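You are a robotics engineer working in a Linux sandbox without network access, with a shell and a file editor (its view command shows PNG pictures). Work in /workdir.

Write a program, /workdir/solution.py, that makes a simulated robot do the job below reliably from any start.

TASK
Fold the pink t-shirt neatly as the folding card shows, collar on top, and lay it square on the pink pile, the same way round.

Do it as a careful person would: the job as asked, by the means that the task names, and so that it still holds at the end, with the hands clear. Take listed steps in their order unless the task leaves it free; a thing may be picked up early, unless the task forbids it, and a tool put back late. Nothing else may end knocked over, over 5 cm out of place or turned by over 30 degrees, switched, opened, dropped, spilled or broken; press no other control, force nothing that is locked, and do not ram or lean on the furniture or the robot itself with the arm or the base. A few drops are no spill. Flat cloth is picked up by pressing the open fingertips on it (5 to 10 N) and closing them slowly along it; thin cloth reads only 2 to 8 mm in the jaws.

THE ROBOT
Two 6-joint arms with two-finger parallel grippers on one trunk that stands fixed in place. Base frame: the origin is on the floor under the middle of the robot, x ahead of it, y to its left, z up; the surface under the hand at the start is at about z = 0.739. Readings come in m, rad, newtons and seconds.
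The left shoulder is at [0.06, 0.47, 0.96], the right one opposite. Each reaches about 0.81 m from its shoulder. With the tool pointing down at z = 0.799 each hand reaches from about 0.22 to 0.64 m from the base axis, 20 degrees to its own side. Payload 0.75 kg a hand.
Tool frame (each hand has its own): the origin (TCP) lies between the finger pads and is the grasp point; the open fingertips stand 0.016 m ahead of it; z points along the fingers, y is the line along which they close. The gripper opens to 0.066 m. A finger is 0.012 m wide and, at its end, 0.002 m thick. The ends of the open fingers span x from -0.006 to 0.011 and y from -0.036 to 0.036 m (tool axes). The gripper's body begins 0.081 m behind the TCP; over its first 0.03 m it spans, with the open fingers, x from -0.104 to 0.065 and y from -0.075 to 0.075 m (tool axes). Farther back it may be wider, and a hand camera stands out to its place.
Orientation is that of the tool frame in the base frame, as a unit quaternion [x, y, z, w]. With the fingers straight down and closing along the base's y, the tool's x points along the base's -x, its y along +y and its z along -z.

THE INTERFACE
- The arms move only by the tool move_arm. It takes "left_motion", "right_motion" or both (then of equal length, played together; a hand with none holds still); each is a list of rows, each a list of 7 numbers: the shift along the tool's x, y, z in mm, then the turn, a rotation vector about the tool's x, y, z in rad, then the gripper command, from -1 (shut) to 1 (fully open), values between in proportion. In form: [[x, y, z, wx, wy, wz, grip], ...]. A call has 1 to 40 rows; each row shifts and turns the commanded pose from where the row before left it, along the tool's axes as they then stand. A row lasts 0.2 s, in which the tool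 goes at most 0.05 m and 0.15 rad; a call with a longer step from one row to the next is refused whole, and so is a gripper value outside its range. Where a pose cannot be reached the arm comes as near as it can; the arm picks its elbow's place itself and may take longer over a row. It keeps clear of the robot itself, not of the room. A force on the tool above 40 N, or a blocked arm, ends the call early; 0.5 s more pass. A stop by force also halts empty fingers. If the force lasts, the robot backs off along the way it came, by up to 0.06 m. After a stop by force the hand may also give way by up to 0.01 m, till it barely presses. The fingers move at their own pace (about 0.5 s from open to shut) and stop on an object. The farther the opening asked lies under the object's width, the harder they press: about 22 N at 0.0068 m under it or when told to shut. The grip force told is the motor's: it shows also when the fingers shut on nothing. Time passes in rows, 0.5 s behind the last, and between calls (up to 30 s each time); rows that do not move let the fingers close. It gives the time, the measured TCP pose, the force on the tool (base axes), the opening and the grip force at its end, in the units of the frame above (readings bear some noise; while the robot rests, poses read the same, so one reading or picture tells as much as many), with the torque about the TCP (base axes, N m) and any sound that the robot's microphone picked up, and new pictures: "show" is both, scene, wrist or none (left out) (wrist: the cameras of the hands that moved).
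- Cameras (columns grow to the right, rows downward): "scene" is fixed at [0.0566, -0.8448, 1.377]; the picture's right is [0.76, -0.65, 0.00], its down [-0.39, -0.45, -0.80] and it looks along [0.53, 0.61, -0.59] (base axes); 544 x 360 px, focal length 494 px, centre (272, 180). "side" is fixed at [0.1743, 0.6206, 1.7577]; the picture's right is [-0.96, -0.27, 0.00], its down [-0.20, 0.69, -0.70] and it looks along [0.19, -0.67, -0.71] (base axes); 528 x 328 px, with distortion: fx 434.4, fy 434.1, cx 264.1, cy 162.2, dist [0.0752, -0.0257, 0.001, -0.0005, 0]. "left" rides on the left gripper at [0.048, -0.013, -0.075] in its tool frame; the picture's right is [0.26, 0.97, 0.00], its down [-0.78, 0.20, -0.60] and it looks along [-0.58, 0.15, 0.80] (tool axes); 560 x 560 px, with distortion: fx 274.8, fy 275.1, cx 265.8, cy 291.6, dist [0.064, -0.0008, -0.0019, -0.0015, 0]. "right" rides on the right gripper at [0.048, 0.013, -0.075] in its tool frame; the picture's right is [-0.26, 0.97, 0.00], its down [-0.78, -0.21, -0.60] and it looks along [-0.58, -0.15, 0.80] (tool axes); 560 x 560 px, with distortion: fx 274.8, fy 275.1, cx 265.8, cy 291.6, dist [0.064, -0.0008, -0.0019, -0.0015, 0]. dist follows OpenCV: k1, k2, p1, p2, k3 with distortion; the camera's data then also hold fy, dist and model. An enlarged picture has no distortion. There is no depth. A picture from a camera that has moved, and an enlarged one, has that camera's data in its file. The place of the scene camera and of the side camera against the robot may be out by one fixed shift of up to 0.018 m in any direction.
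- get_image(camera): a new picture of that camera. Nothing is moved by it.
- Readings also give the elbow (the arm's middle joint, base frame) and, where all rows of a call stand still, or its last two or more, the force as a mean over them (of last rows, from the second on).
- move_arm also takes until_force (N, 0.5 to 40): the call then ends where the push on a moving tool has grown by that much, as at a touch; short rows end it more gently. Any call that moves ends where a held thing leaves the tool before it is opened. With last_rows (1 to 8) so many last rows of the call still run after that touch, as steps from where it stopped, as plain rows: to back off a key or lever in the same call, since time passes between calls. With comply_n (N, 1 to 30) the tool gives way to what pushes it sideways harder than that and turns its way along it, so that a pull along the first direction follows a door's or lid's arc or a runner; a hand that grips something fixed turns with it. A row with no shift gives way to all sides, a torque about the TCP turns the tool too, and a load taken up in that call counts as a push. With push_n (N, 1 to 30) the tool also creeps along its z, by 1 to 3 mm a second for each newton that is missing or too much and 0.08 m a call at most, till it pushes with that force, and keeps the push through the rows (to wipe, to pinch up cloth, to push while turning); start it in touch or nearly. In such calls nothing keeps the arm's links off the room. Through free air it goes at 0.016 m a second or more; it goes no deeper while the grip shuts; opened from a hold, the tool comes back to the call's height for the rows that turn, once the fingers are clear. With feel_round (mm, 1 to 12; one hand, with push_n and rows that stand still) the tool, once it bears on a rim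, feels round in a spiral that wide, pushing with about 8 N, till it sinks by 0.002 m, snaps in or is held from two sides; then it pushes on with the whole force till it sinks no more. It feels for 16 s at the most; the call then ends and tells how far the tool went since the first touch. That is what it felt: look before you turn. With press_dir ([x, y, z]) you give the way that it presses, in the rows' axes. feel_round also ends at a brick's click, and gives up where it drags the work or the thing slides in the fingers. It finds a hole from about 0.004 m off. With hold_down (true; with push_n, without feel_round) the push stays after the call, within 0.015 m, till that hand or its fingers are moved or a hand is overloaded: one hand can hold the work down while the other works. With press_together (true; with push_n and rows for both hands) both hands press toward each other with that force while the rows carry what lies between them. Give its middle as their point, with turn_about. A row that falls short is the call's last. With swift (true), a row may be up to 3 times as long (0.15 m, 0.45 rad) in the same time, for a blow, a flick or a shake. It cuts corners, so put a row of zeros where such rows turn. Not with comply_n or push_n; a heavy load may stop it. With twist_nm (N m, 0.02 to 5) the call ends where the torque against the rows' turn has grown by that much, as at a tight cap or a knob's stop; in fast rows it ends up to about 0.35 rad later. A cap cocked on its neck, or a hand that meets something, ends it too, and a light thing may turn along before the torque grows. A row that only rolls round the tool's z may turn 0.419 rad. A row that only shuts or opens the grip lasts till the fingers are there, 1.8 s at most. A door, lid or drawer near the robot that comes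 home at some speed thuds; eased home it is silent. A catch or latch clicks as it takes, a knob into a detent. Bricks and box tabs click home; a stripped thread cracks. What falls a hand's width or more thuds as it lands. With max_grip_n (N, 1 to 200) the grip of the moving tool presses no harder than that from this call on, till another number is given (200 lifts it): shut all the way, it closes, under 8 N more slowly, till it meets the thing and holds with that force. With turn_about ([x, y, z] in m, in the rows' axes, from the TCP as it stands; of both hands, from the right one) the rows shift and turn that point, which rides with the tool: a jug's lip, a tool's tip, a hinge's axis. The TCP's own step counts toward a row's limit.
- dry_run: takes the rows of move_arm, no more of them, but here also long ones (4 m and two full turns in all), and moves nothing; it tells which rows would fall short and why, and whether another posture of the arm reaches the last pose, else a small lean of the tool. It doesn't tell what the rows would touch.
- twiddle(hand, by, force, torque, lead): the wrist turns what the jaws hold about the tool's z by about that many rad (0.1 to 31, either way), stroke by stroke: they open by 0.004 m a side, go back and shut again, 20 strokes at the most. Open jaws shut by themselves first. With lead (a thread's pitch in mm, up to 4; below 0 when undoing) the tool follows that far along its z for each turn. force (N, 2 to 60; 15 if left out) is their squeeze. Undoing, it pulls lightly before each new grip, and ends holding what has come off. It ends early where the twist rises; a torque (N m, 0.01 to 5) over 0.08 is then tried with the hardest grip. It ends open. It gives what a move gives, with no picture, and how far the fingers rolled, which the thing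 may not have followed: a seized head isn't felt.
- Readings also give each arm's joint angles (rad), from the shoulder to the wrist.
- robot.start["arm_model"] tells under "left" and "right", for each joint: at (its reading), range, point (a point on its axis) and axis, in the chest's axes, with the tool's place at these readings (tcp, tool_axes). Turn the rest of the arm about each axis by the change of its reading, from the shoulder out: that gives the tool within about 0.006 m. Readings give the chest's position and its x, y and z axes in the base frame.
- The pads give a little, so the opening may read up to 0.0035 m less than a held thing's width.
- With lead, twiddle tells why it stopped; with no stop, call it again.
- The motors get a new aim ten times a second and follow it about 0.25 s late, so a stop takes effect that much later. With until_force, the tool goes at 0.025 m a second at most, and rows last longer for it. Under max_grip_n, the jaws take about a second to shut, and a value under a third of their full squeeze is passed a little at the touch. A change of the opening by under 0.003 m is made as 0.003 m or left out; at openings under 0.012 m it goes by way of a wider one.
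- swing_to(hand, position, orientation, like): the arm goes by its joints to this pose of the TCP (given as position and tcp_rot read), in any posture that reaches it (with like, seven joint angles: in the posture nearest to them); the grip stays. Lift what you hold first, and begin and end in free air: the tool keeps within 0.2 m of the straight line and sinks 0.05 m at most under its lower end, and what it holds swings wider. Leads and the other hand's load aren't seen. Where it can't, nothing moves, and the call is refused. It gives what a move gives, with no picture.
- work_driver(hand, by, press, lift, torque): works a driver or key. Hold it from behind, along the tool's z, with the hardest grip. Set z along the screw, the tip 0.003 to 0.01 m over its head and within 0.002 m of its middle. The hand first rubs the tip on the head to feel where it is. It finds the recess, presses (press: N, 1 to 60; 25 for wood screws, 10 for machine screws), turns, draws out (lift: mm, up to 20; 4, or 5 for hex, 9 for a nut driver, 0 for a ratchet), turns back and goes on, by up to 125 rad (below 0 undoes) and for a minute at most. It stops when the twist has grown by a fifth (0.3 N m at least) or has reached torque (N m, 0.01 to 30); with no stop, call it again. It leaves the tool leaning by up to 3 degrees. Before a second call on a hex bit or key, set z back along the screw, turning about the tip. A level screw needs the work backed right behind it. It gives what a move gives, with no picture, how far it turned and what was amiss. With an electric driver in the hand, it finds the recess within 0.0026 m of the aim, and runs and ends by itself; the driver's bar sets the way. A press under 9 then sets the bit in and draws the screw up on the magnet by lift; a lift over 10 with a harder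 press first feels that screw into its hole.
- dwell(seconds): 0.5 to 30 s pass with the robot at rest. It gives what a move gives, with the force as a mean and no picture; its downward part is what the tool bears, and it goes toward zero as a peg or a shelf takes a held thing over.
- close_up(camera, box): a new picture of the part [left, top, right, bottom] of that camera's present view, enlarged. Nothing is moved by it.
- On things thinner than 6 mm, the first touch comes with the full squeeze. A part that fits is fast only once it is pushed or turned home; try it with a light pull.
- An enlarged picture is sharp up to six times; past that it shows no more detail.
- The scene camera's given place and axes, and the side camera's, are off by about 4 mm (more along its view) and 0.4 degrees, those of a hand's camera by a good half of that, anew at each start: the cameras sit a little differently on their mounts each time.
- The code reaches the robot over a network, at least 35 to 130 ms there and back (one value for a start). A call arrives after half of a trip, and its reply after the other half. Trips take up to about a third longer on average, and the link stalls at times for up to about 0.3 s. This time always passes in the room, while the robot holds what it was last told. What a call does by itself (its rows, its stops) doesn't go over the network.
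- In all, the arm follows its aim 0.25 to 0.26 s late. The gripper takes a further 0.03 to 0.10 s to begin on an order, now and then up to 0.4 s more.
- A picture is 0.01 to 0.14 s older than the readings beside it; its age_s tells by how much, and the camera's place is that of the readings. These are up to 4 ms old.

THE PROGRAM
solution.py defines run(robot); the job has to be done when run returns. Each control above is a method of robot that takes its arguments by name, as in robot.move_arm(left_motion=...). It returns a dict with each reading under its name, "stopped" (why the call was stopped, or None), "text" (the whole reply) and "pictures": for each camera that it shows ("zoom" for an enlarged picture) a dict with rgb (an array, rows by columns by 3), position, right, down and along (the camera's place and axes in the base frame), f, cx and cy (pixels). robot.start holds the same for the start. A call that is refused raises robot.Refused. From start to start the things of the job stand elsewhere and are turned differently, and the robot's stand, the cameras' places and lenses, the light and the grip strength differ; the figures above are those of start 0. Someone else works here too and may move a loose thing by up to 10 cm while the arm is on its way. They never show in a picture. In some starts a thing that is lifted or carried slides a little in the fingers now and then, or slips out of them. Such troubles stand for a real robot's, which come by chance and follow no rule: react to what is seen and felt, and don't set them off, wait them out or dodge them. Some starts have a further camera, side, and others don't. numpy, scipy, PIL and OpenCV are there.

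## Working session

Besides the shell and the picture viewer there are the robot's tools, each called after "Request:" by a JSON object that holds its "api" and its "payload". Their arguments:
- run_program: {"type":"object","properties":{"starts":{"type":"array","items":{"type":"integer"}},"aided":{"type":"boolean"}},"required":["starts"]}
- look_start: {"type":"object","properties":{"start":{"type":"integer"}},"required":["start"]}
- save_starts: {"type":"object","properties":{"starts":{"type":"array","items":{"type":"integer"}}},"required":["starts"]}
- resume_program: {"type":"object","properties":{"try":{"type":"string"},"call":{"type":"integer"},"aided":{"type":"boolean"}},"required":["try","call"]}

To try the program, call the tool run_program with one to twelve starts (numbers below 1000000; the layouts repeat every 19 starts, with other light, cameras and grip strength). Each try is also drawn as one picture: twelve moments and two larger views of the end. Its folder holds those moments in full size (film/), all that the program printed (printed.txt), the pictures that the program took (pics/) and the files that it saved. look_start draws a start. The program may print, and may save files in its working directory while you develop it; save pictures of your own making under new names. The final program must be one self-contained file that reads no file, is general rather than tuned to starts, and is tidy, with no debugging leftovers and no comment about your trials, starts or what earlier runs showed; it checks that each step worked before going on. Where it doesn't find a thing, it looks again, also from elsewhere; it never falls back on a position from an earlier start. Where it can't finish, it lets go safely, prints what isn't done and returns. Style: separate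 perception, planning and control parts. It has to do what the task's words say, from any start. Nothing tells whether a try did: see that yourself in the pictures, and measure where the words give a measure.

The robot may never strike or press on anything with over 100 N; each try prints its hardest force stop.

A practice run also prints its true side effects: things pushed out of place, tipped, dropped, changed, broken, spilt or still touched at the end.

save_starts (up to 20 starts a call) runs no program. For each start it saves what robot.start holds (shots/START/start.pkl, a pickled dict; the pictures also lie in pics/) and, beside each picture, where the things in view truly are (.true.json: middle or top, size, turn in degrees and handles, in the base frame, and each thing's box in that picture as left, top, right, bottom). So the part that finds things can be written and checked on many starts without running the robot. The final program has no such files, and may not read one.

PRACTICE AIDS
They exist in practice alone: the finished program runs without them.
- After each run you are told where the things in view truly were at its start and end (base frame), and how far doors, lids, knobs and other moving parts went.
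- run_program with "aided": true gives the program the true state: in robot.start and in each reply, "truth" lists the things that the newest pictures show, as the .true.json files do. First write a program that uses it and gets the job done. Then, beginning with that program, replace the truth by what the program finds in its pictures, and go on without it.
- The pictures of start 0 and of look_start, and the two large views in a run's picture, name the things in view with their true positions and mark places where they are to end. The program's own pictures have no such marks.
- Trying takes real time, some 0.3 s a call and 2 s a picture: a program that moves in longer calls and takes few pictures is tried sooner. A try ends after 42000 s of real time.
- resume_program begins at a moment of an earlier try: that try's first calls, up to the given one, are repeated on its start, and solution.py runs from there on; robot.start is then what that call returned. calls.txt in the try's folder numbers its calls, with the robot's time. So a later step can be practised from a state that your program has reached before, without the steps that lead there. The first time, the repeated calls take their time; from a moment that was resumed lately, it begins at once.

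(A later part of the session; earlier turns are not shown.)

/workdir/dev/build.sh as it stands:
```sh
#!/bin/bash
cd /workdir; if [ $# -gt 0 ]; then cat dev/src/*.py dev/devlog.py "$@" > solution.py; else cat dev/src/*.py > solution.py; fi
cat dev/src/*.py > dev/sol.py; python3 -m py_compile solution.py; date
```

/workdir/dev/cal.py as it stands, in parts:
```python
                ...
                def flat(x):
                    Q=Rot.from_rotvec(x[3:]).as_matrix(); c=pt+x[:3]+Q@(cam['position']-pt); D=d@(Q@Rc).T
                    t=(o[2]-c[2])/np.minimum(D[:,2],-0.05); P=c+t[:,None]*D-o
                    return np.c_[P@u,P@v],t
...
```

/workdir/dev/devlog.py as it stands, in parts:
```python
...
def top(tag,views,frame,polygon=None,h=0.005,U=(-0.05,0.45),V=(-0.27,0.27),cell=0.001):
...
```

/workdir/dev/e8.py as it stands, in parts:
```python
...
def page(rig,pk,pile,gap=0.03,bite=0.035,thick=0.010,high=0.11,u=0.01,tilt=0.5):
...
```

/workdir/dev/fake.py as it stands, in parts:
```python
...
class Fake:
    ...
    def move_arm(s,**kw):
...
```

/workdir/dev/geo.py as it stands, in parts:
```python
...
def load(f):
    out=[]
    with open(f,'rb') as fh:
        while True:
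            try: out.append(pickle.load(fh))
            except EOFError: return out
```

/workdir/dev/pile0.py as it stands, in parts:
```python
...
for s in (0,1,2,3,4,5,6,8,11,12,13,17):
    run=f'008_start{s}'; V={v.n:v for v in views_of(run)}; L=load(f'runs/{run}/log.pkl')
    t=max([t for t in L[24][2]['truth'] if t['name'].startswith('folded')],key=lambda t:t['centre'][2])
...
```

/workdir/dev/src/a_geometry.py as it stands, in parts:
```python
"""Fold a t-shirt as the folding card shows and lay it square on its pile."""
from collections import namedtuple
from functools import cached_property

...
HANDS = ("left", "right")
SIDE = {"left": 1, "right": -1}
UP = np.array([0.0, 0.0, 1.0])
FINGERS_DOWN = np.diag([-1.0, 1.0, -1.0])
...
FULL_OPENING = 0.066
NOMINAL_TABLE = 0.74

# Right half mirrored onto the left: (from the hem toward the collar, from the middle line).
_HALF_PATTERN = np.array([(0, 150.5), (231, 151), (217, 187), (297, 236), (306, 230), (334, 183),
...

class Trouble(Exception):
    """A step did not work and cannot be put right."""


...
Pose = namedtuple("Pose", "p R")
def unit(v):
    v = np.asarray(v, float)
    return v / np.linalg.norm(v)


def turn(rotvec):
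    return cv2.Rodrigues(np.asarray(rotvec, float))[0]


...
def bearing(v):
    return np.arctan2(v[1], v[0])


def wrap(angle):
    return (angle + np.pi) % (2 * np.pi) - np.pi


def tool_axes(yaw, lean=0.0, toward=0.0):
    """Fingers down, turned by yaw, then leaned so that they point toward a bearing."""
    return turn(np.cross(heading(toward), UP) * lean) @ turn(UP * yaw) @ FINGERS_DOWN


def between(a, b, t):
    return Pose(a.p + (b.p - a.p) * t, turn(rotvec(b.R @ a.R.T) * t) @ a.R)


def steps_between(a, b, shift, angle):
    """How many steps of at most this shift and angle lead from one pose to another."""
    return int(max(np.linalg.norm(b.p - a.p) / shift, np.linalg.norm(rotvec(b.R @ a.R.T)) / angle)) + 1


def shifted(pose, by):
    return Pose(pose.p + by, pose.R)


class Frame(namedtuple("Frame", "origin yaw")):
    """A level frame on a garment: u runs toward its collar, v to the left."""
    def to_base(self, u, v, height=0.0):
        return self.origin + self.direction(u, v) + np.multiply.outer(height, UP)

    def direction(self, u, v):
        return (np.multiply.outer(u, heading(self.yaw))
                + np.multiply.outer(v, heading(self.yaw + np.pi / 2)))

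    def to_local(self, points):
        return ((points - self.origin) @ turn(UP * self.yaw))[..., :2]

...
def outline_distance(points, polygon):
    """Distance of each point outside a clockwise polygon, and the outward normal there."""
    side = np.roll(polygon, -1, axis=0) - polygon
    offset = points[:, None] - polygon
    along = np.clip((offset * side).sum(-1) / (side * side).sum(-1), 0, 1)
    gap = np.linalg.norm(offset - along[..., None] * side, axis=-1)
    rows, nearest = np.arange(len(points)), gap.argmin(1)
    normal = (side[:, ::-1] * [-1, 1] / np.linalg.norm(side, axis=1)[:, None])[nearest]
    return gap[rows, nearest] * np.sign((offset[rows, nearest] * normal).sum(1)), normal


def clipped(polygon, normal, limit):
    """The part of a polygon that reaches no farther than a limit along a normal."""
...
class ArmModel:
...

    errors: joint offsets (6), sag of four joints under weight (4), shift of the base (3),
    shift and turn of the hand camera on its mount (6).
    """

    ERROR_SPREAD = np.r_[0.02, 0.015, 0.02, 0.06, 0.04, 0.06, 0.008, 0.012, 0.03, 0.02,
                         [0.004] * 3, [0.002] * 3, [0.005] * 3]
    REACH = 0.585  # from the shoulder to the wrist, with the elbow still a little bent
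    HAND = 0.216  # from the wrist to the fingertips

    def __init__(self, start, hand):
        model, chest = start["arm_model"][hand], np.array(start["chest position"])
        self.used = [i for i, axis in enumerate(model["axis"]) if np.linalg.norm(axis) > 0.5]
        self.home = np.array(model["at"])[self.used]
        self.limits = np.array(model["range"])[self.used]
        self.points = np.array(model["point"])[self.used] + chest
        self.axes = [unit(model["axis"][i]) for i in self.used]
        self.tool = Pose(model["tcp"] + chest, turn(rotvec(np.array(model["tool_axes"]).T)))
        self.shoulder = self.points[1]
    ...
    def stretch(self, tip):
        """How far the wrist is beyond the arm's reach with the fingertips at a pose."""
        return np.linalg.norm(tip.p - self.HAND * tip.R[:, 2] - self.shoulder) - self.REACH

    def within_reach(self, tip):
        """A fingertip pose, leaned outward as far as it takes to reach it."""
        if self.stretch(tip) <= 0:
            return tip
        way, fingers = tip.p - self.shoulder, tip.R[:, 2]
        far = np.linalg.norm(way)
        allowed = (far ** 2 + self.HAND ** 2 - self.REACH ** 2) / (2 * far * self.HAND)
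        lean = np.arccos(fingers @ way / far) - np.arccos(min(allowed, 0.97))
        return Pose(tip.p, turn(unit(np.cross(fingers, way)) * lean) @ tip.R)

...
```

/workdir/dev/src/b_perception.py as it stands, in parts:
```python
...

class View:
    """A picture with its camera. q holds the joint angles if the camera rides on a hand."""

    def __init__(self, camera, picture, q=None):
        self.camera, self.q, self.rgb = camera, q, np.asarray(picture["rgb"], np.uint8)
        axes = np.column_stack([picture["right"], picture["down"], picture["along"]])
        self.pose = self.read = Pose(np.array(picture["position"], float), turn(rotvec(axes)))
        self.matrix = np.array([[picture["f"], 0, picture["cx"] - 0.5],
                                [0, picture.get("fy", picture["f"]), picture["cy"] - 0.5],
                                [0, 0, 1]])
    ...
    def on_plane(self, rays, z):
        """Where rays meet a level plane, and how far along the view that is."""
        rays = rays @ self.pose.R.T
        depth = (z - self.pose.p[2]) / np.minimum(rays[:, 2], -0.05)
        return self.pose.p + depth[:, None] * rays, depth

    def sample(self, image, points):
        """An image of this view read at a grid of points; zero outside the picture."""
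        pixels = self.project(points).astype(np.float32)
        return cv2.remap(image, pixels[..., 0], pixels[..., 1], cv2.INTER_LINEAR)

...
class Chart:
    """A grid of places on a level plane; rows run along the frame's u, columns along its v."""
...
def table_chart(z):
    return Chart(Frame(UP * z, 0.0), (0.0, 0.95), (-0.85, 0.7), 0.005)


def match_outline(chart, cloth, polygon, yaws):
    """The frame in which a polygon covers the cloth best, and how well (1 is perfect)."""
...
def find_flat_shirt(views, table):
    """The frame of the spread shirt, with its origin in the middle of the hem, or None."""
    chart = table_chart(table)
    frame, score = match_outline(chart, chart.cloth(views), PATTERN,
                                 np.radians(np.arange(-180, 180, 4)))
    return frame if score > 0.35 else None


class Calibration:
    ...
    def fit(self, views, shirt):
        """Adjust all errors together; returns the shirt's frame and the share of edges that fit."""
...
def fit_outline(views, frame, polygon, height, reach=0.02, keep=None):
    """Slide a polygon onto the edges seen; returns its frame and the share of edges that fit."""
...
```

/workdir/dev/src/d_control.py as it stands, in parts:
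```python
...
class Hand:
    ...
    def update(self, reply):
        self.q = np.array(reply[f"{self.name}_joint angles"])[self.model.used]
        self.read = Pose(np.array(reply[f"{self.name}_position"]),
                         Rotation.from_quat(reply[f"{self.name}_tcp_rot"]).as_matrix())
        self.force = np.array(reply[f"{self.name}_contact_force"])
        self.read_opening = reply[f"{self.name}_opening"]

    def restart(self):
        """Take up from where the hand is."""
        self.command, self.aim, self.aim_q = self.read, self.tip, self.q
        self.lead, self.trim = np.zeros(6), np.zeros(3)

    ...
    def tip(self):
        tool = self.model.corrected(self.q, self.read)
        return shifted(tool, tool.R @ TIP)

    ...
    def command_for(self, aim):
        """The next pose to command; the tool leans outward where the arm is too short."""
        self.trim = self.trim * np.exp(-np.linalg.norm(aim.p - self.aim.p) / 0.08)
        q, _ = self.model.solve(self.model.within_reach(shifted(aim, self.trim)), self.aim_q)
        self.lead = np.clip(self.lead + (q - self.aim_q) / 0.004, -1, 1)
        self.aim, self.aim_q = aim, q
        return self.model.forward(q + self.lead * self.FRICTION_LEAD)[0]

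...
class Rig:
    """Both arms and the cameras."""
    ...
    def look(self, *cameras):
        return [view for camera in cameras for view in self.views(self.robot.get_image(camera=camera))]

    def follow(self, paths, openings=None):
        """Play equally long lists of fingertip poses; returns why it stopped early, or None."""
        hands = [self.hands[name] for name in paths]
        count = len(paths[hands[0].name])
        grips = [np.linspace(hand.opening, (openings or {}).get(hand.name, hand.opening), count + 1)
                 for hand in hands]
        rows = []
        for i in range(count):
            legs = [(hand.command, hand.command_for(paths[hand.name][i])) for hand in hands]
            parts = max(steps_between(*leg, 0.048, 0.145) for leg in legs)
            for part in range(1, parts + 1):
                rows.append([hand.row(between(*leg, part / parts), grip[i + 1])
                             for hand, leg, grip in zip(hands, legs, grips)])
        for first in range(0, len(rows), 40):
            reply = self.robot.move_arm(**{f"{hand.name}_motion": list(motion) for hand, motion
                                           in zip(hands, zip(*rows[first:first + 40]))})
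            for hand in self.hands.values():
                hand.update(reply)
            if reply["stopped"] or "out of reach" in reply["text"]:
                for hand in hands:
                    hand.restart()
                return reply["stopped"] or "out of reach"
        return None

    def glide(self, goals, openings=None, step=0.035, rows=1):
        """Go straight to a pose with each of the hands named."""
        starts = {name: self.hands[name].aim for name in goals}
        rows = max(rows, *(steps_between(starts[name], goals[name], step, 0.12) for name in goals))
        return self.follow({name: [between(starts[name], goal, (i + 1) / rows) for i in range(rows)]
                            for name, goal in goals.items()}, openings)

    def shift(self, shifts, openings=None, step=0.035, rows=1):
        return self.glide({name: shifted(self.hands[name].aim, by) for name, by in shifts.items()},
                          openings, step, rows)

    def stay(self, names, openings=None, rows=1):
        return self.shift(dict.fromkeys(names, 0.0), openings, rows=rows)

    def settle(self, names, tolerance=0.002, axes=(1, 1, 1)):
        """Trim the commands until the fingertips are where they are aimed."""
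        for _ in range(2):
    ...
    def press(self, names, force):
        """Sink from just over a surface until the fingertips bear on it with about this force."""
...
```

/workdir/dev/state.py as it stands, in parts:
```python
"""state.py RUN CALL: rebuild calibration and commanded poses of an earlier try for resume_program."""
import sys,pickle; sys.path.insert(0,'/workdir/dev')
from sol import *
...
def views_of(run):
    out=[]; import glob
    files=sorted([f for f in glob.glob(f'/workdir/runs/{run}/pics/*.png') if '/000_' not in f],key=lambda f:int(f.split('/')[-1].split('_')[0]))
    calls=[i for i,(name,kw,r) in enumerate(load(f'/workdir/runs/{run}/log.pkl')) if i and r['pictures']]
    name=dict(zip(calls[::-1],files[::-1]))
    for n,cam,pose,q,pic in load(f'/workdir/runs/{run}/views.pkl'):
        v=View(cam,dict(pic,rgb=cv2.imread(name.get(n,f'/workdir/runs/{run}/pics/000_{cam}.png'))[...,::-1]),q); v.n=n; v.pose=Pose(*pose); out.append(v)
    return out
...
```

```bash
cd /workdir && grep -h "^calib\|^D \|^E " runs/008_start{0,8,11}/dev.txt | sed 's/\[\[.*\]\]//' | cut -c1-120; cp -r dev/src dev/src_v8 && python3 - <<'E'
import re
p='/workdir/dev/src/a_geometry.py'; s=open(p).read()
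a=s.index('# Right half mirrored'); b=s.index('class Trouble')
s=s[:a].rstrip()+'\n\n\n'+s[b:]
s=s.replace('''    """A step did not work and cannot be put right."""
''','''    """A step did not work."""


class Slip(Trouble):
    """The cloth has left a hand that was meant to hold it."""
''')
s=s.replace('''    HAND = 0.216  # from the wrist to the fingertips
''','''    HAND = 0.216  # from the wrist to the fingertips
    STAND = 0.255  # the gripper's body has to stay this far ahead to clear the robot's stand
''')
s=s.replace('''    def within_reach(self, tip):
        """A fingertip pose, leaned outward as far as it takes to reach it."""
''','''    def crowding(self, tip):
        """How far the gripper's body is too near the stand."""
        return self.STAND - (tip.p - 0.14 * tip.R[:, 2])[0]

    def strain(self, tip):
        return max(self.stretch(tip), self.crowding(tip), 0.0)

    def leaned(self, tip):
        """A fingertip pose, leaned about the closing line as far as it takes to reach it."""
        return min((Pose(tip.p, tip.R @ turn([0, lean, 0]))
                    for lean in sorted(np.linspace(-0.8, 0.8, 81), key=abs)), key=self.strain)

    def within_reach(self, tip):
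        """A fingertip pose, leaned outward as far as it takes to reach it."""
''')
open(p,'w').write(s)

p='/workdir/dev/src/b_perception.py'; s=open(p).read()
s=s.replace('''class View:
''','''# The shirt's outline as (from the hem toward the collar, from the middle line), and its folded forms.
_HALF_PATTERN = np.array([(0, 150.5), (231, 151), (217, 187), (297, 236), (306, 230), (334, 183),
                          (358, 136), (385, 68), (399, 50), (390, 33), (385, 12)]) / 1000
PATTERN = np.vstack([_HALF_PATTERN, _HALF_PATTERN[::-1] * [1, -1]])
NECK = 0.385  # from the hem to the back of the neck
FOLD = 0.085  # from the middle line to a side fold
MIDDLE = 0.30  # from the hem to the middle of the folded shirt
STAR = -0.033  # from that middle to the star on the chest
STRIP = clipped(clipped(PATTERN, (0, 1), FOLD), (0, -1), FOLD)
PACKET = clipped(STRIP - [MIDDLE, 0], (-1, 0), 0.103)
PILE = clipped(PACKET, (-1, 0), 0.09)
CLOTH = 0.003  # height of the spread shirt's outline over the table
LAYER = 0.021  # height of a folded shirt


class View:
''',1)
s+='''

def refind(views, frame, polygon, height):
    """A garment's frame and fit near where it was, or else wherever it now lies best."""
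    chart = Chart(frame, (-0.25, 0.55), (-0.4, 0.4), 0.004)
    moved, _ = match_outline(chart, chart.cloth(views, height), polygon, np.radians(np.arange(-30, 31, 3)))
    near, far = (fit_outline(views, guess, polygon, height) for guess in (frame, moved))
    plausible = np.linalg.norm(far[0].origin - frame.origin) < 0.13
    return far if plausible and far[1] > near[1] + 0.1 else near


def misfit(views, frame, polygon, height, ignore=None):
    """How far the cloth sticks out of an outline, and how far it falls short of it."""
    chart = Chart(frame, *np.column_stack([polygon.min(0) - 0.08, polygon.max(0) + 0.08]), 0.002)
    points, cloth = chart.points(height), chart.cloth(views, height)
    beyond = outline_distance(frame.to_local(points).reshape(-1, 2), polygon)[0].reshape(cloth.shape)
    if ignore is not None:
        cloth[(np.abs(ignore.to_local(points)) < [0.125, 0.125]).all(-1)] = 0
    patches = ndimage.label(ndimage.binary_opening(cloth > 0.5, iterations=2))[0]
    own = np.isin(patches, patches[(beyond < -0.02) & (patches > 0)])
    bare = ndimage.binary_opening(cloth < -0.5, iterations=4)
    bare = ndimage.binary_propagation(bare & (beyond > 0), mask=bare)
    if not own.any():
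        return np.inf, np.inf
    return beyond[own].max(), -beyond[bare].min(initial=0.0)


def find_star(view, frame, height):
    """The frame of the star on a folded shirt, along the point nearest to a guess, or None."""
    chart = Chart(frame, (-0.11, 0.11), (-0.11, 0.11), 0.001)
    prints = view.sample((view.cloth & ~view.pink).astype(np.float32), chart.points(height)) > 0.5
    depth, patches = ndimage.distance_transform_edt(prints) * chart.cell, ndimage.label(prints)[0]
    if depth.max() < 0.009:
        return None
    rows, columns = np.nonzero(patches == patches.flat[depth.argmax()])
    spots = chart.u[rows] + 1j * chart.v[columns]
    middle = spots.mean()
    return frame.moved(middle.real, middle.imag, np.angle(((spots - middle) ** 5).sum()) / 5)


def spot_piles(views, shirt):
    """The likeliest places of a pile beside the spread shirt, best first."""
    chart = table_chart(shirt.origin[2])
    cloth = chart.cloth(views, 1.5 * LAYER)
    beyond = outline_distance(shirt.to_local(chart.points()).reshape(-1, 2), PATTERN)[0]
    cloth[beyond.reshape(cloth.shape) < 0.03] = 0
    for _ in range(2):
        place, score = match_outline(chart, cloth, PILE, np.radians(np.arange(-45, 45, 5)))
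        if score < 0.4:
            return
        yield place
        cloth[np.linalg.norm(place.to_local(chart.points()), axis=-1) < 0.1] = -1


def read_pile(view, guess):
    """The frame of a pile's top, seen from above a guess at its foot, or None."""
    chart = Chart(guess, (-0.22, 0.22), (-0.22, 0.22), 0.004)
    cloth = chart.cloth([view], 1.5 * LAYER)
    foot, _ = match_outline(chart, cloth, PILE, np.radians(np.arange(-90, 90, 4)))
    star = find_star(view, foot, 1.5 * LAYER)
    if star is None:
        return None
    collar = bearing(foot.origin - star.origin) - guess.yaw
    foot, _ = match_outline(chart, cloth, PILE, collar + np.radians(np.arange(-30, 31, 2)))
    fits = {count: fit_outline([view], foot, PILE, count * LAYER - 0.006, 0.01) for count in range(1, 6)}
    count = max(fits, key=lambda count: fits[count][1])
    foot, share = fits[count]
    return Frame(foot.origin + UP * count * LAYER, foot.yaw) if share > 0.5 else None
'''
open(p,'w').write(s)

p='/workdir/dev/src/a_geometry.py'; s=open(p).read()
s=s.replace('''    return gap[rows, nearest] * np.sign((offset[rows, nearest] * normal).sum(1)), normal
''','''    angles = np.arctan2(offset[..., 1], offset[..., 0])
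    inside = np.abs(wrap(np.roll(angles, -1, axis=1) - angles).sum(1)) > np.pi
    return gap[rows, nearest] * np.where(inside, -1, 1), normal
''')
open(p,'w').write(s)
E
cat > dev/src/c_planning.py <<'E'


# ----------------------------------------------------------------------------------------------
# Planning
# ----------------------------------------------------------------------------------------------

# Left hand's place and yaw in degrees, and the spot of the shirt that it points at; mirrored for the right.
SURVEY = [((0.30, 0.16, 1.05), -20, (0.22, 0.00)), ((0.42, 0.20, 1.02), 25, (0.25, 0.05)),
          ((0.30, 0.26, 0.95), -60, (0.20, 0.05)), ((0.27, 0.14, 0.93), -10, (0.10, 0.05)),
          ((0.44, 0.24, 0.92), -85, (0.28, 0.10)), ((0.40, 0.14, 0.93), -20, (0.33, 0.03))]
ACROSS = 0.06  # how far past the robot's middle an upright hand reaches with ease
HEM_LINE = 0.287  # how far ahead the hem has to lie to be pinched from the robot's side
TOWING = np.radians(55)  # how far a side is swung up while the shirt is towed by it


def aimed(place, yaw, target):
    """The fingertips at a place, pointing at a target."""
    sight = unit(target - place)
    return Pose(np.array(place, float), tool_axes(yaw, min(np.arccos(-sight[2]), 0.8), bearing(sight)))


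def survey_poses(shirt):
    offset = np.clip((shirt.to_base(0.2, 0) - [0.44, 0, 0]) * [0.7, 0.5, 0], [-0.01, -0.06, 0], 0.06)
    return [{name: aimed(place * np.array([1, SIDE[name], 1]) + offset, np.radians(yaw) * SIDE[name],
                         shirt.to_base(u, v * SIDE[name])) for name in HANDS}
            for place, yaw, (u, v) in SURVEY]


def overview_poses(middle):
    """Both hands over the work, with their cameras looking inward."""
    above = np.array([min(middle.origin[0], 0.46), np.clip(middle.origin[1], -0.02, 0.04),
                      middle.origin[2] + 0.27])
    return {name: aimed(above + [0, 0.16 * SIDE[name], 0], -1.75 * SIDE[name],
                        middle.to_base(0, 0.07 * SIDE[name])) for name in HANDS}


def plan_view_pose(name, frame):
    """One hand with its camera straight over a folded shirt."""
    level = Frame(frame.origin, np.clip(wrap(frame.yaw), -0.6, 0.6))
    return aimed(level.to_base(0.035, 0, 0.235), level.yaw - 0.26 * SIDE[name], level.to_base(-0.065, 0))


def rest_pose(name, table):
    return Pose(np.array([0.33, 0.2 * SIDE[name], table + 0.27]), FINGERS_DOWN)


def jaw_yaw(across, near=0.0):
    """The yaw nearest to another at which the fingers close along a direction."""
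    return near + wrap(2 * (bearing(across) - np.pi / 2 - near)) / 2


class Pinch:
    """One hand's way to pinch up an edge of a garment.

    The outer fingertip lands on the table just beyond the edge and the inner one on the cloth; the
    tool is tilted so that both touch. The inner one then stays while the outer one scoops the edge
    up. edge and outward are given in the garment's frame.
    """

    GAP = 0.009

    def __init__(self, edge, outward, bite, thickness, yaw=0.0, lean=0.0):
        self.edge, self.outward, self.yaw, self.lean = np.array(edge), unit(outward), yaw, lean
        self.opening = bite + self.GAP
        self.tilt = np.arcsin(thickness / self.opening)
        self.held = self.edge - bite * self.outward

    def pose(self, model, frame):
        """The open fingertips' pose on the cloth."""
        outward = frame.direction(*self.outward)
        across = UP * np.sin(self.tilt) - outward * np.cos(self.tilt)
        place = frame.to_base(*self.edge) + outward * self.GAP + across * self.opening / 2
        axes = tool_axes(jaw_yaw(outward, self.yaw), self.tilt, bearing(-outward))
        return model.leaned(Pose(place, axes @ turn([0, self.lean, 0])))

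    def stroke(self, frame):
        """How the hand moves while it shuts."""
        return (-(self.opening / 2 - 0.003) * frame.direction(*self.outward)
                - UP * np.sin(self.tilt) * self.opening / 2)


def side_pinches(near):
    """The near hand takes the cuff; the other reaches across for the side seam by the hem."""
    side, far = SIDE[near], HANDS[near == "left"]
    return {near: Pinch((0.284, 0.228 * side), (-0.52, 0.85 * side), 0.016, 0.002),
            far: Pinch((0.025, 0.1505 * side), (0, side), 0.020, 0.0015)}


def hem_pinches():
    return {name: Pinch((0, 0.066 * side), (-0.94, 0.34 * side), 0.022, 0.005, side * np.pi / 2, 0.26)
            for name, side in SIDE.items()}


def towed(shirt, y):
    """Where a sideways pull that brings the hem to y leaves the shirt.

    Limp cloth follows only a little turn and forward shift for each length that it is pulled.
    """
    way = abs(y - shirt.origin[1])
    yaw = shirt.yaw - np.clip(shirt.yaw, -2 * way, 2 * way)
    x = shirt.origin[0] + np.clip(HEM_LINE - shirt.origin[0], -0.1 * way, 0.15 * way)
    return Frame(np.array([x, y, shirt.origin[2]]), yaw)


def side_arc(shirt, held, phase):
    """Where a held spot of a side goes as that side swings over by an angle, never taut."""
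    u, v = held
    hinge = FOLD + 0.006  # the bend takes up some cloth
    radius = abs(v) - hinge
    return shirt.to_base(u, np.sign(v) * (hinge + radius * np.cos(phase)),
                         0.011 + 0.75 * radius * np.sin(phase))


def side_swing(start, shirt, held, axes, phases):
    """Fingertip poses from where a hand is, along a side's arc, to new tool axes."""
    off, end = start.p - side_arc(shirt, held, phases[0]), Pose(start.p, axes)
    return [Pose(side_arc(shirt, held, phase) + off * max(0, 1 - 2 * t), between(start, end, t).R)
            for phase, t in zip(phases, np.linspace(0, 1, len(phases)))][1:]


def beside(pile, side, table, nearest):
    """Where the packet lies, face down, to be turned over onto the pile like a page.

    It stays on the table (x over nearest) and hardly farther back than the pile, clear of the card.
    """
    def depth(frame):
        return frame.to_base(*PACKET.T)[:, 0]

    def cost(place):
        outside = max(nearest - depth(place).min(), depth(place).max() - depth(pile).max() - 0.025, 0)
        return 20 * outside + abs(place.yaw - pile.yaw)

    foot = np.r_[pile.origin[:2], table]
    return min((Frame(foot, pile.yaw + off).moved(0, side * (0.2 + 0.07 * abs(off)))
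                for off in np.linspace(-0.8, 0.8, 81)), key=cost)


def page_turn(start, pile, side, table):
    """Fingertip poses that stand the packet up against the pile and draw it over on top."""
    lifted = start.p + UP * 0.025
    upright, landed = pile.to_base(0, 0.12 * side), pile.to_base(0, -0.068 * side, 0.018)
    square = Pose(start.p, tool_axes(pile.yaw))
    path = []
    for t in np.linspace(0, 1, 20):
        place = (1 - t) ** 2 * lifted + 2 * t * (1 - t) * upright + t ** 2 * landed
        place[2] = np.interp(t, [0, 0.35, 0.8, 1], [lifted[2], table + 0.11, landed[2] + 0.05, landed[2]])
        lean = np.cross(pile.direction(0, side), UP) * np.interp(t, [0.3, 1], [0, 0.5])
        path.append(Pose(place, turn(lean) @ between(start, square, min(1, 2 * t)).R))
    return path
E
python3 - <<'E'
p='/workdir/dev/src/d_control.py'; s=open(p).read()
a=s.index('    def follow'); b=s.index('    def glide')
s=s[:a]+'''    def follow(self, paths, openings=None):
        """Play equally long lists of fingertip poses, while the jaws go evenly to new openings."""
        hands, openings = [self.hands[name] for name in paths], openings or {}
        holding = [hand for hand in hands if hand.holds and not openings.get(hand.name)]
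        count = len(paths[hands[0].name])
        grips = [np.linspace(hand.opening, openings.get(hand.name, hand.opening), count + 1)[1:]
                 for hand in hands]
        done = 0
        while done < count:
            rows, reached = [], []
            for i in range(done, count):
                legs = [(hand.command, hand.command_for(paths[hand.name][i])) for hand in hands]
                parts = max(steps_between(*leg, 0.048, 0.145) for leg in legs)
                for part in range(1, parts + 1):
                    rows.append([hand.row(between(*leg, part / parts), grip[i])
                                 for hand, leg, grip in zip(hands, legs, grips)])
                    reached.append(i)
            stopped_in = self._play(hands, rows)
            if not all(hand.holds for hand in holding):
                raise Slip("the cloth slipped out of the fingers")
            done = count if stopped_in is None else max(reached[stopped_in], done + 1)

    def _play(self, hands, rows):
        """Send rows; returns the row in which a change of the grip ended them, or None."""
        for first in range(0, len(rows), 40):
            reply = self.robot.move_arm(**{f"{hand.name}_motion": list(motion) for hand, motion
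                                           in zip(hands, zip(*rows[first:first + 40]))})
            stop = reply["stopped"]
            for hand in self.hands.values():
                hand.update(reply)
            for hand in hands:
                if stop or f"{hand.name} hand out of reach" in reply["text"]:
                    hand.restart()
            if stop and "left the tool" not in stop:
                raise Trouble(f"the arm was stopped ({stop})")
            if stop:
                row = re.search(r"row (\\d+)", stop)
                return min(first + (int(row[1]) if row else 40), len(rows)) - 1
        return None

'''+s[b:]
s=s.replace("        return self.follow({name: [between","        self.follow({name: [between").replace("                            for name, goal in goals.items()}, openings)","                     for name, goal in goals.items()}, openings)")
s=s.replace("        return self.glide({name: shifted","        self.glide({name: shifted").replace("                          openings, step, rows)","                   openings, step, rows)").replace("        return self.shift(dict","        self.shift(dict")
open(p,'w').write(s)
p='/workdir/dev/src/a_geometry.py'; s=open(p).read()
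s=s.replace("from collections import namedtuple","import re\nfrom collections import namedtuple")
open(p,'w').write(s)
E
cat > dev/src/e_task.py <<'E'


# ----------------------------------------------------------------------------------------------
# The job
# ----------------------------------------------------------------------------------------------

class Job:
    """The steps of the card. shirt is the garment's frame, and outline its present shape in it."""

    ATTEMPTS = 3
    TRAVEL = 0.045  # step of a move through free air

    def __init__(self, robot):
        self.rig = Rig(robot)
        self.hands, self.models = self.rig.hands, self.rig.models
        self.shirt, self.outline, self.edge_height = None, PATTERN, CLOTH
        self.pile, self.table, self.nearest = None, NOMINAL_TABLE, None

    def steps(self):
        return [("find the shirt", self.survey),
                ("find the pile", self.find_pile),
                ("fold the first side in", lambda: self.fold_side(self.pile_hand)),
                ("fold the second side in", lambda: self.fold_side(self.free_hand)),
                ("fold the hem up", self.fold_hem),
                ("lay the shirt on the pile, collar on top", self.lay_on_pile),
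                ("square it with the pile", self.square_up)]

    @property
    def pile_hand(self):
        return "left" if self.pile.origin[1] > 0 else "right"

    @property
    def free_hand(self):
        return HANDS[self.pile_hand == "left"]

    # Looking

    def look_from(self, poses):
        self.rig.glide(poses, dict.fromkeys(poses, FULL_OPENING), self.TRAVEL)
        return self.rig.look(*poses)

    def survey(self):
        """Find the spread shirt, and calibrate the arms and cameras on it."""
        views = self.rig.views(self.rig.robot.start)
        ahead = Frame(np.array([HEM_LINE, 0, self.table]), 0.0)
        for _ in range(self.ATTEMPTS):
            for poses in survey_poses(find_flat_shirt(views, self.table) or ahead):
                views += self.look_from(poses)
            guess = find_flat_shirt(views, self.table)
            if guess:
                self.shirt, share = self.rig.calibration.fit(views, guess)
                for hand in self.hands.values():
                    hand.aim = hand.tip
                if share > 0.75:
                    self.table = self.shirt.origin[2]
                    return
            views = self.look_from({name: rest_pose(name, self.table) for name in HANDS})
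        raise Trouble("no spread shirt is in view")

    def find_pile(self):
        views = [view for view in self.rig.views(self.rig.robot.start) if view.camera not in HANDS]
        for name, y in (("right", -0.40), ("right", -0.55), ("left", 0.40)):
            for x in (0.27, 0.45):
                views += self.look_from({name: aimed(np.array([0.36, y, self.table + 0.34]),
                                                     -0.26 * SIDE[name], np.array([x, y, self.table]))})
            for guess in spot_piles(views, self.shirt):
                if self.look_at_pile(guess):
                    self.nearest = min(self.shirt.to_base(*PATTERN.T)[:, 0].min(),
                                       self.pile.to_base(*PILE.T)[:, 0].min())
                    return
        raise Trouble("no pile is in view")

    def look_at_pile(self, guess):
        """Measure the pile from straight above, following it if it is not where it was thought."""
        name = "left" if guess.origin[1] > 0 else "right"
        for _ in range(self.ATTEMPTS):
            foot = Frame(np.r_[guess.origin[:2], self.table], guess.yaw)
            view, = self.look_from({name: shifted(plan_view_pose(name, foot), UP * 2 * LAYER)})
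            guess = read_pile(view, foot)
            if guess is None:
                return False
            if np.linalg.norm(foot.to_local(guess.origin)) < 0.025:
                self.pile = guess
                return True
        return False

    def look_at_shirt(self):
        """Update the shirt's frame; returns how far its edges are off the expected outline."""
        middle = self.shirt.moved(*(self.outline.min(0) + self.outline.max(0)) / 2)
        views = self.look_from(overview_poses(middle))
        self.shirt, _ = refind(views, self.shirt, self.outline, self.edge_height)
        return max(misfit(views, self.shirt, self.outline, self.edge_height, self.pile))

    def check_shape(self):
        if self.look_at_shirt() > 0.04 and self.look_at_shirt() > 0.04:
            raise Trouble("the shirt does not lie as it should")

    # Handling cloth

    def slide(self, spots, goal, yaw=0.0, opening=0.0):
        """Press fingertips on spots of the garment and slide it to a new frame."""
        def poses(t, height):
            frame = Frame(start.origin + t * (goal.origin - start.origin), start.yaw + t * angle)
            upright = {name: Pose(frame.to_base(*spot, height), tool_axes(yaw + t * angle))
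                       for name, spot in spots.items()}
            return {name: self.models[name].leaned(pose) if opening else pose
                    for name, pose in upright.items()}

        start, angle = self.shirt, wrap(goal.yaw - self.shirt.yaw)
        self.rig.glide(poses(0, 0.06), dict.fromkeys(spots, opening), self.TRAVEL)
        self.rig.glide(poses(0, self.edge_height), step=0.016)
        legs = int(np.linalg.norm(goal.origin - start.origin) / 0.1) + 1
        for leg in range(1, legs + 1):
            self.rig.press(spots, 7)
            self.rig.glide({name: Pose(np.r_[pose.p[:2], self.hands[name].aim.p[2]], pose.R)
                            for name, pose in poses(leg / legs, 0).items()}, step=0.018, rows=2)
        self.rig.shift(dict.fromkeys(spots, UP * 0.06), step=0.025)
        self.shirt = goal

    def take(self, pinches):
        """Pinch up the garment with each hand named; returns its frame as each hand saw it."""
        def poses(height):
            return {name: shifted(pinches[name].pose(self.models[name], seen[name]), UP * height)
                    for name in empty}

        empty, seen = list(pinches), dict.fromkeys(pinches, self.shirt)
        for _ in range(self.ATTEMPTS):
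            for view in self.look_from(poses(0.045)):
                edge = pinches[view.camera].edge
                seen[view.camera], share = fit_outline(
                    [view], seen[view.camera], self.outline, self.edge_height,
                    keep=lambda u, v: np.hypot(u - edge[0], v - edge[1]) < 0.085)
                if share < 0.3:
                    raise Slip("the cloth's edge is not under the fingers")
            self.rig.glide(poses(0.024), {name: pinches[name].opening for name in empty}, rows=2)
            self.rig.settle(empty, 0.003, (1, 1, 0))
            self.rig.glide(poses(0), step=0.012)
            self.rig.press(empty, 8)
            self.rig.shift({name: pinches[name].stroke(seen[name]) for name in empty},
                           dict.fromkeys(empty, 0), rows=int(pinches[empty[0]].opening / 0.0035))
            empty = [name for name in pinches if not self.hands[name].holds]
            if not empty:
                return seen
            self.rig.shift(dict.fromkeys(empty, UP * 0.03))
        raise Slip("the fingers do not catch the cloth")

    def release(self, ways, opening=0.022):
        """Open the hands and draw them off the cloth's edge, each along its own way."""
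        self.rig.shift({name: way * opening / 2 + UP * 0.003 for name, way in ways.items()},
                       dict.fromkeys(ways, opening), rows=2)
        self.rig.shift({name: way * opening * 0.7 + UP * 0.065 for name, way in ways.items()}, step=0.025)

    def put_back(self, pinches):
        """Lay out flat again whatever is still held, and look afresh."""
        holding = {name: pinch for name, pinch in pinches.items() if self.hands[name].holds}
        empty = [name for name in pinches if name not in holding]
        if empty:
            self.rig.shift(dict.fromkeys(empty, UP * 0.05))
            self.rig.glide({name: rest_pose(name, self.table) for name in empty}, step=self.TRAVEL)
        if holding:
            self.rig.glide({name: shifted(pinch.pose(self.models[name], self.shirt), UP * 0.012)
                            for name, pinch in holding.items()}, step=0.02)
            self.release({name: self.shirt.direction(*pinch.outward) for name, pinch in holding.items()})
        self.look_at_shirt()

    def persist(self, pinches, move):
        """Make a move with pinched cloth, starting over if the cloth gets away."""
        for _ in range(self.ATTEMPTS - 1):
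            try:
                return move(pinches)
            except Slip:
                self.put_back(pinches)
        return move(pinches)

    # Sides and sleeves in

    def fold_side(self, near):
        self.persist(side_pinches(near), self.swing_side)
        self.outline = clipped(self.outline, (0, SIDE[near]), FOLD)
        self.edge_height += 0.001
        self.check_shape()

    def offer_side(self, far, pinch):
        """Slide the shirt toward the far hand until that reaches the side to be folded."""
        for _ in range(self.ATTEMPTS):
            past = -SIDE[far] * self.shirt.to_base(*pinch.edge)[1]
            if past < ACROSS or self.models[far].strain(pinch.pose(self.models[far], self.shirt)) < 0.002:
                return
            lead = (self.outline[:, 1] * SIDE[far]).max() - 0.025
            spots = {far: (0.31, SIDE[far] * min(lead, 0.16)),
                     HANDS[far == "left"]: (max(0.05, 0.295 - self.shirt.origin[0]), SIDE[far] * min(lead, 0.08))}
            self.slide(spots, towed(self.shirt, self.shirt.origin[1] + SIDE[far] * (past - ACROSS + 0.005)))
            self.check_shape()

    def swing_side(self, pinches):
        """Lift a side, tow the shirt by it to where the arms can finish, and lay it over."""
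        def swing(frames, axes, phases):
            self.rig.follow({name: side_swing(self.hands[name].aim, frames[name], pinches[name].held,
                                              axes[name], phases) for name in pinches})

        near, far = pinches
        side = SIDE[near]
        self.offer_side(far, pinches[far])
        seen = self.take(pinches)
        swing(seen, {name: self.hands[name].aim.R for name in pinches}, np.linspace(0, TOWING, 5))
        goal = towed(self.shirt, side * 0.012)
        taut = goal.moved(0, side * 0.014, side * 0.025)
        axes = {name: self.models[name].leaned(
            Pose(side_arc(taut, pinch.held, TOWING), tool_axes(0.0))).R for name, pinch in pinches.items()}
        axes[near] = tool_axes(goal.yaw + 0.5 * side)
        self.rig.glide({name: Pose(side_arc(taut, pinch.held, TOWING), axes[name])
                        for name, pinch in pinches.items()}, step=0.022)
        self.shirt = goal
        swing(dict.fromkeys(pinches, goal), axes, np.linspace(TOWING, np.pi / 2, 4))
        collar, share = fit_outline(self.rig.look(near), goal, self.outline, CLOTH,
                                    keep=lambda u, v: (u > 0.33) & (side * v < 0.06))
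        if share > 0.5:
            neck = collar.to_base(NECK, 0)
            self.shirt = Frame(neck, bearing(neck - goal.origin)).moved(-NECK, 0)
        outward = self.shirt.direction(0, side)
        axes = {near: tool_axes(self.shirt.yaw - 0.5 * side), far: turn(np.cross(outward, UP) * 0.5) @ axes[far]}
        swing(dict.fromkeys(pinches, self.shirt), axes, np.linspace(np.pi / 2, np.pi, 9))
        self.release(dict.fromkeys(pinches, -outward))

    # Hem up to the shoulders

    def fold_hem(self):
        self.persist(hem_pinches(), self.swing_hem)
        self.shirt, self.outline, self.edge_height = self.shirt.moved(MIDDLE, 0), PACKET, 0.008
        self.check_shape()

    def swing_hem(self, pinches):
        def poses(u, height, wide=0.0, yaw=np.pi / 2):
            return {name: Pose(self.shirt.to_base(u, pinch.held[1] + SIDE[name] * wide, height),
                               tool_axes(self.shirt.yaw + SIDE[name] * yaw, pinch.lean,
                                         self.shirt.yaw - SIDE[name] * np.pi / 2))
                    for name, pinch in pinches.items()}

        for _ in range(self.ATTEMPTS):
            x, y = self.shirt.origin[0], self.shirt.to_base(NECK, 0)[1]
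            if x > HEM_LINE - 0.012 and abs(y) < 0.045:
                break
            self.slide({"left": (max(0.06, 0.3 - x), 0.0), "right": (0.35, 0.0)},
                       Frame(np.array([max(x, HEM_LINE + 0.003), 0, self.table]), 0.0))
            self.check_shape()
        self.rig.glide(poses(0.08, 0.16, 0.07, 0.0), step=self.TRAVEL)
        self.rig.glide(poses(0.03, 0.10, 0.05, 1.2), step=self.TRAVEL)
        self.take(pinches)
        self.rig.glide(poses(0.04, 0.17), step=0.022)
        self.rig.glide(poses(0.15, 0.15), step=0.025)
        views = self.rig.look(*HANDS)
        spine = Chart(self.shirt, (0.15, 0.45), (-0.04, 0.04), 0.002)
        neck = spine.u[np.cumsum(spine.cloth(views, CLOTH).mean(1)).argmax()]
        self.shirt, _ = fit_outline(views, self.shirt.moved(neck - NECK, 0), self.outline, CLOTH,
                                    keep=lambda u, v: u > 0.29)
        self.rig.follow({name: [shifted(between(self.hands[name].aim, end, t), UP * 0.1 * t * (1 - t))
                                for t in np.linspace(0, 1, 10)[1:]]
                         for name, end in poses(0.372, 0.016, 0.003, 1.75).items()})
        self.release(dict.fromkeys(pinches, self.shirt.direction(1, 0)), 0.025)
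        self.rig.glide({name: Pose(np.array([0.42, 0.16 * side, self.table + 0.21]), tool_axes(0.6 * side))
                        for name, side in SIDE.items()}, step=self.TRAVEL)

    # Collar on top, square on the pile

    def lay_on_pile(self):
        side = SIDE[self.free_hand]
        self.persist({self.pile_hand: Pinch((0, FOLD * side), (0, side), 0.035, 0.010)}, self.turn_over)

    def slide_packet(self, goal):
        name = self.pile_hand
        self.slide({name: (0, 0)}, goal, bearing(self.shirt.origin - self.models[name].shoulder), 0.064)

    def turn_over(self, pinches):
        name, side = self.pile_hand, SIDE[self.free_hand]
        self.rig.glide({self.free_hand: rest_pose(self.free_hand, self.table)}, step=self.TRAVEL)
        if not self.look_at_pile(self.pile):
            self.find_pile()
        goal = beside(self.pile, side, self.table, max(self.nearest - 0.01, 0.195))
        for _ in range(self.ATTEMPTS):
            self.rig.glide({name: Pose(self.shirt.to_base(-0.04, 0, 0.2), FINGERS_DOWN)}, step=self.TRAVEL)
            self.slide_packet(goal)
            views = self.look_from({name: plan_view_pose(name, self.shirt)})
            self.shirt, _ = refind(views, self.shirt, PACKET, self.edge_height)
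            if np.linalg.norm(self.shirt.origin - goal.origin) < 0.025 and abs(self.shirt.yaw - goal.yaw) < 0.15:
                break
        self.take(pinches)
        self.rig.follow({name: page_turn(self.hands[name].aim, self.pile, side, self.table)})
        self.release({name: self.pile.direction(0, -side)}, 0.034)

    def square_up(self):
        name = self.pile_hand
        for _ in range(self.ATTEMPTS):
            view, = self.look_from({name: plan_view_pose(name, self.pile)})
            star = find_star(view, self.pile, LAYER)
            if star is None:
                raise Trouble("the shirt's front does not show on the pile")
            self.shirt = star.moved(-STAR, 0)
            sticks_out, _ = misfit([view], self.pile, PACKET, self.edge_height)
            if sticks_out < 0.008:
                return
            self.slide_packet(self.pile)

    def clear_away(self):
        """Set down what is held, and bring both hands clear of the work."""
        holding = [name for name, hand in self.hands.items() if hand.holds]
        for name in holding:
            place = self.hands[name].aim.p
            over_pile = np.abs(self.pile.to_local(place)).max() < 0.13
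            floor = self.pile.origin[2] if over_pile else self.table
            with suppress(Trouble):
                self.rig.shift({name: UP * min(floor + 0.03 - place[2], 0)}, step=0.02)
                self.release({name: np.zeros(3)})
        with suppress(Trouble):
            self.rig.shift({name: UP * max(self.table + 0.2 - hand.aim.p[2], 0)
                            for name, hand in self.hands.items()})
            self.rig.glide({name: rest_pose(name, self.table) for name in HANDS},
                           dict.fromkeys(HANDS, FULL_OPENING), self.TRAVEL)


def run(robot):
    job = Job(robot)
    steps = job.steps()
    try:
        while steps:
            steps[0][1]()
            steps.pop(0)
        print("Done: the shirt is folded and lies square on the pile.")
    except (Trouble, robot.Refused) as trouble:
        print(f"Not done: {'; '.join(name for name, _ in steps)}. Reason: {trouble}.")
    job.clear_away()
E
sed -i 's/^from functools/from contextlib import suppress\nfrom functools/' dev/src/a_geometry.py
dev/build.sh && cat > dev/pile1.py <<'E'
import sys,time; sys.path.insert(0,'/workdir/dev')
from state import *
for s in (0,1,2,3,4,5,6,8,11,12,13,17):
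    run=f'008_start{s}'; vs=views_of(run); V={v.n:v for v in vs}; L=load(f'runs/{run}/log.pkl')
    t=max([t for t in L[24][2]['truth'] if t['name'].startswith('folded')],key=lambda t:t['centre'][2]); z=t['centre'][2]-0.031
    f=Frame(np.array(t['centre']),np.radians(t['yaw']+90)); t0=time.time()
    shirt=find_flat_shirt(vs[:14],z)
    c=list(spot_piles([v for v in vs if v.camera not in HANDS]+[V[20],V[22]],shirt))
    out=[]
    for n in (24,26):
        p=read_pile(V[n],c[0]); st=find_star(V[n],p,0)
        out.append(((f.to_local(p.origin)*1000).round().tolist(),round(np.degrees(p.yaw-f.yaw),1),round(p.origin[2]-z,3),(p.to_local(st.origin)*1000).round().tolist(),round(np.degrees(st.yaw-p.yaw),1),np.round(misfit([V[n]],p,PILE,-0.006),3).tolist()))
    print(s,[(f.to_local(g.origin)*1000).round().tolist() for g in c],str(out).replace('np.float64','').replace('.0,',','),round(time.time()-t0,1))
E
python3 dev/pile1.py
```

```text
calib (274,119,-13.9) 0.9453216374269006 (, 9)
D (191,63,-5.7) 0.56 (, 38) -86:73 -84:74 -85:78 u199:381 u192:380 u197:377
E , 41)
calib (265,103,-3.6) 0.9551569506726457 (, 8)
D (168,37,-2.9) 0.48 (, 35) -69:86 -73:84 -76:83 u212:374 u193:377 u199:380
E , 48)
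calib (211,88,7.9) 0.9544034978138664 (, 7)
D (185,17,-1.4) 0.62 (, 32) -270:86 -84:85 -82:84 u195:371 u192:377 u194:378
E , 52)
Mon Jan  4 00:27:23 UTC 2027
0 [[-4.0, 0.0]] [([-3, 4.0], (0.0), (0.042), [-38, -5.0], (1.1), [0.002, 0.012]), ([-1, 2.0], (-0.7), (0.021), [-44, -2.0], (2.3), [0.012, 0.006])] 1.2
1 [[4.0, 7.0]] [([5, 9.0], (-0.7), (0.042), [-39, -4.0], (1.9), [0.004, 0.012]), ([7, 8.0], (-1.7), (0.021), [-45, -1.0], (3.1), [0.014, 0.005])] 1.2
2 [[-1.0, 2.0]] [([4, 3.0], (-0.3), (0.042), [-39, -4.0], (1.2), [0.004, 0.01]), ([6, 3.0], (-1.8), (0.021), [-45, -1.0], (3.3), [0.016, 0.006])] 1.2
3 [[-3.0, 7.0]] [([8, 3.0], (-0.7), (0.042), [-38, -5.0], (1.5), [0.004, 0.012]), ([-5, 12.0], (-2.7), (0.105), [-11, -22.0], (3.7), [0.006, 0.046])] 1.2
4 [[-1.0, 5.0]] [([-7, -5.0], (3.2), (0.105), [-14, 16.0], (-1.8), [0.002, 0.044]), ([-8, 15.0], (-3.4), (0.105), [-12, -23.0], (4.9), [0.004, 0.046])] 1.2
5 [[-2.0, 4.0]] [([-10, -9.0], (2.8), (0.105), [-14, 15.0], (-2.7), [0.002, 0.044]), ([2, -1.0], (-1.9), (0.021), [-45, -2.0], (2.3), [0.012, 0.006])] 1.2
6 [[-4.0, 0.0]] [([-10, -10.0], (2.7), (0.105), [-14, 15.0], (-1.8), [0.002, 0.044]), ([-10, 8.0], (-3.1), (0.105), [-12, -22.0], (4.3), [0.006, 0.046])] 1.2
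8 [[7.0, -3.0]] [([-9, -11.0], (2.4), (0.105), [-14, 15.0], (-2.2), [0.002, 0.042]), ([-13, 8.0], (-3.4), (0.105), [-10, -22.0], (3.6), [0.008, 0.048])] 1.1
11 [[-4.0, -1.0]] [([-2, 1.0], (-0.9), (0.042), [-39, -5.0], (1.6), [0.004, 0.01]), ([-1, -1.0], (-2.4), (0.021), [-45, -1.0], (3.2), [0.014, 0.006])] 1.2
12 [[6.0, 1.0]] [([-8, -9.0], (2.8), (0.105), [-14, 15.0], (-2.0), [0.002, 0.042]), ([-11, 10.0], (-2.8), (0.105), [-11, -22.0], (3.7), [0.006, 0.046])] 1.2
13 [[-5.0, 2.0]] [([-4, 0.0], (-1.1), (0.042), [-39, -5.0], (1.1), [0.004, 0.012]), ([-2, -1.0], (-2.4), (0.021), [-45, -2.0], (3.0), [0.014, 0.007])] 1.2
17 [[-11.0, -4.0]] [([-11, -9.0], (1.9), (0.105), [-14, 15.0], (-1.8), [0.002, 0.042]), ([2, -3.0], (-2.3), (0.021), [-45, -2.0], (2.7), [0.014, 0.007])] 1.1
```

```bash
cd /workdir && python3 - <<'E'
p='/workdir/dev/src/b_perception.py'; s=open(p).read()
a=s.index("# The shirt's outline as"); b=s.index('CLOTH = 0.003')
s=s[:a]+'''def mirrored(half):
    """An outline in metres from its left half in millimetres."""
    half = np.array(half) / 1000
    return np.vstack([half, half[::-1] * [1, -1]])


# Outlines as (toward the collar, to the left): spread, from the hem; folded, from the middle.
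PATTERN = mirrored([(0, 150.5), (231, 151), (217, 187), (297, 236), (306, 230), (334, 183),
                    (358, 136), (385, 68), (399, 50), (390, 33), (385, 12)])
PACKET = mirrored([(-103, 83), (70, 85), (97, 48), (89, 30), (86, 10)])
PILE = clipped(PACKET, (-1, 0), 0.091)
NECK = 0.385  # from the hem to the back of the neck
FOLD = 0.085  # from the middle line to a side fold
MIDDLE = 0.30  # from the hem to the middle of the folded shirt
STAR = -0.034  # from that middle to the star on the chest
'''+s[b:]
a=s.index("    fits = {count:"); 
s=s[:a]+'''    fits = []
    for height in LAYER * np.arange(1, 6):  # the higher the pile, the larger it looks
        top, share = fit_outline([view], Frame(foot.origin + UP * height, foot.yaw), PILE, -0.006, 0.01)
        edges = top.to_local(view.on_plane(view.edge_rays, top.origin[2] - 0.006)[0])
        fits.append((np.minimum(np.abs(outline_distance(edges, PILE)[0]), 0.01).sum(), share, top))
    _, share, top = min(fits, key=lambda fit: fit[0])
    return top if share > 0.5 else None
'''
open(p,'w').write(s)
E
dev/build.sh; python3 dev/pile1.py | cut -c1-200
```

```text
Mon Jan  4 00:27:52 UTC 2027
0 [[-2.0, 0.0]] [([-4, 4.0], (0.2), (0.042), [-38, -5.0], (1.2), [0.002, 0.014]), ([-0, 1.0], (-0.8), (0.021), [-46, -1.0], (2.5), [0.012, 0.005])] 1.2
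1 [[5.0, 7.0]] [([5, 9.0], (-0.4), (0.042), [-38, -4.0], (1.8), [0.004, 0.012]), ([5, 8.0], (-0.4), (0.042), [-39, -3.0], (1.8), [0.002, 0.012])] 1.2
2 [[0.0, 2.0]] [([3, 3.0], (0.0), (0.042), [-38, -4.0], (1.2), [0.002, 0.012]), ([4, 3.0], (-0.5), (0.042), [-38, -3.0], (2.1), [0.004, 0.012])] 1.2
3 [[-1.0, 7.0]] [([8, 3.0], (-0.5), (0.042), [-38, -5.0], (1.3), [0.002, 0.014]), ([9, 2.0], (-0.3), (0.042), [-38, -3.0], (1.3), [0.001, 0.014])] 1.2
4 [[0.0, 5.0]] [([4, 7.0], (-0.1), (0.042), [-38, -4.0], (1.2), [0.002, 0.014]), ([4, 6.0], (-0.8), (0.042), [-38, -4.0], (2.1), [0.002, 0.012])] 1.2
5 [[-5.0, 1.0]] [([0, 1.0], (-0.9), (0.042), [-38, -5.0], (1.0), [0.002, 0.014]), ([0, -1.0], (-1.5), (0.042), [-38, -4.0], (2.0), [0.002, 0.014])] 1.2
6 [[-3.0, 0.0]] [([2, -0.0], (-0.3), (0.042), [-38, -5.0], (1.1), [0.002, 0.014]), ([2, -3.0], (-0.8), (0.042), [-38, -3.0], (1.9), [0.002, 0.012])] 1.2
8 [[3.0, 1.0]] [([1, -2.0], (-1.0), (0.042), [-38, -5.0], (1.2), [0.002, 0.012]), ([0, -3.0], (-1.5), (0.042), [-38, -4.0], (2.0), [0.002, 0.014])] 1.2
11 [[-3.0, -1.0]] [([-3, 1.0], (-0.5), (0.042), [-39, -4.0], (0.9), [0.002, 0.012]), ([-3, -0.0], (-1.1), (0.042), [-39, -3.0], (2.0), [0.004, 0.012])] 1.2
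12 [[7.0, 1.0]] [([2, 0.0], (-0.2), (0.042), [-39, -4.0], (1.3), [0.002, 0.012]), ([1, -1.0], (-0.5), (0.042), [-38, -3.0], (1.4), [0.002, 0.012])] 1.2
13 [[-4.0, 2.0]] [([-5, 0.0], (-0.9), (0.042), [-38, -5.0], (1.1), [0.002, 0.012]), ([-4, -1.0], (-1.3), (0.042), [-38, -3.0], (1.7), [0.002, 0.012])] 1.2
17 [[-5.0, -3.0]] [([-0, -0.0], (-1.0), (0.042), [-38, -4.0], (1.3), [0.002, 0.012]), ([-0, -3.0], (-1.6), (0.042), [-38, -4.0], (2.1), [0.002, 0.012])] 1.2
```

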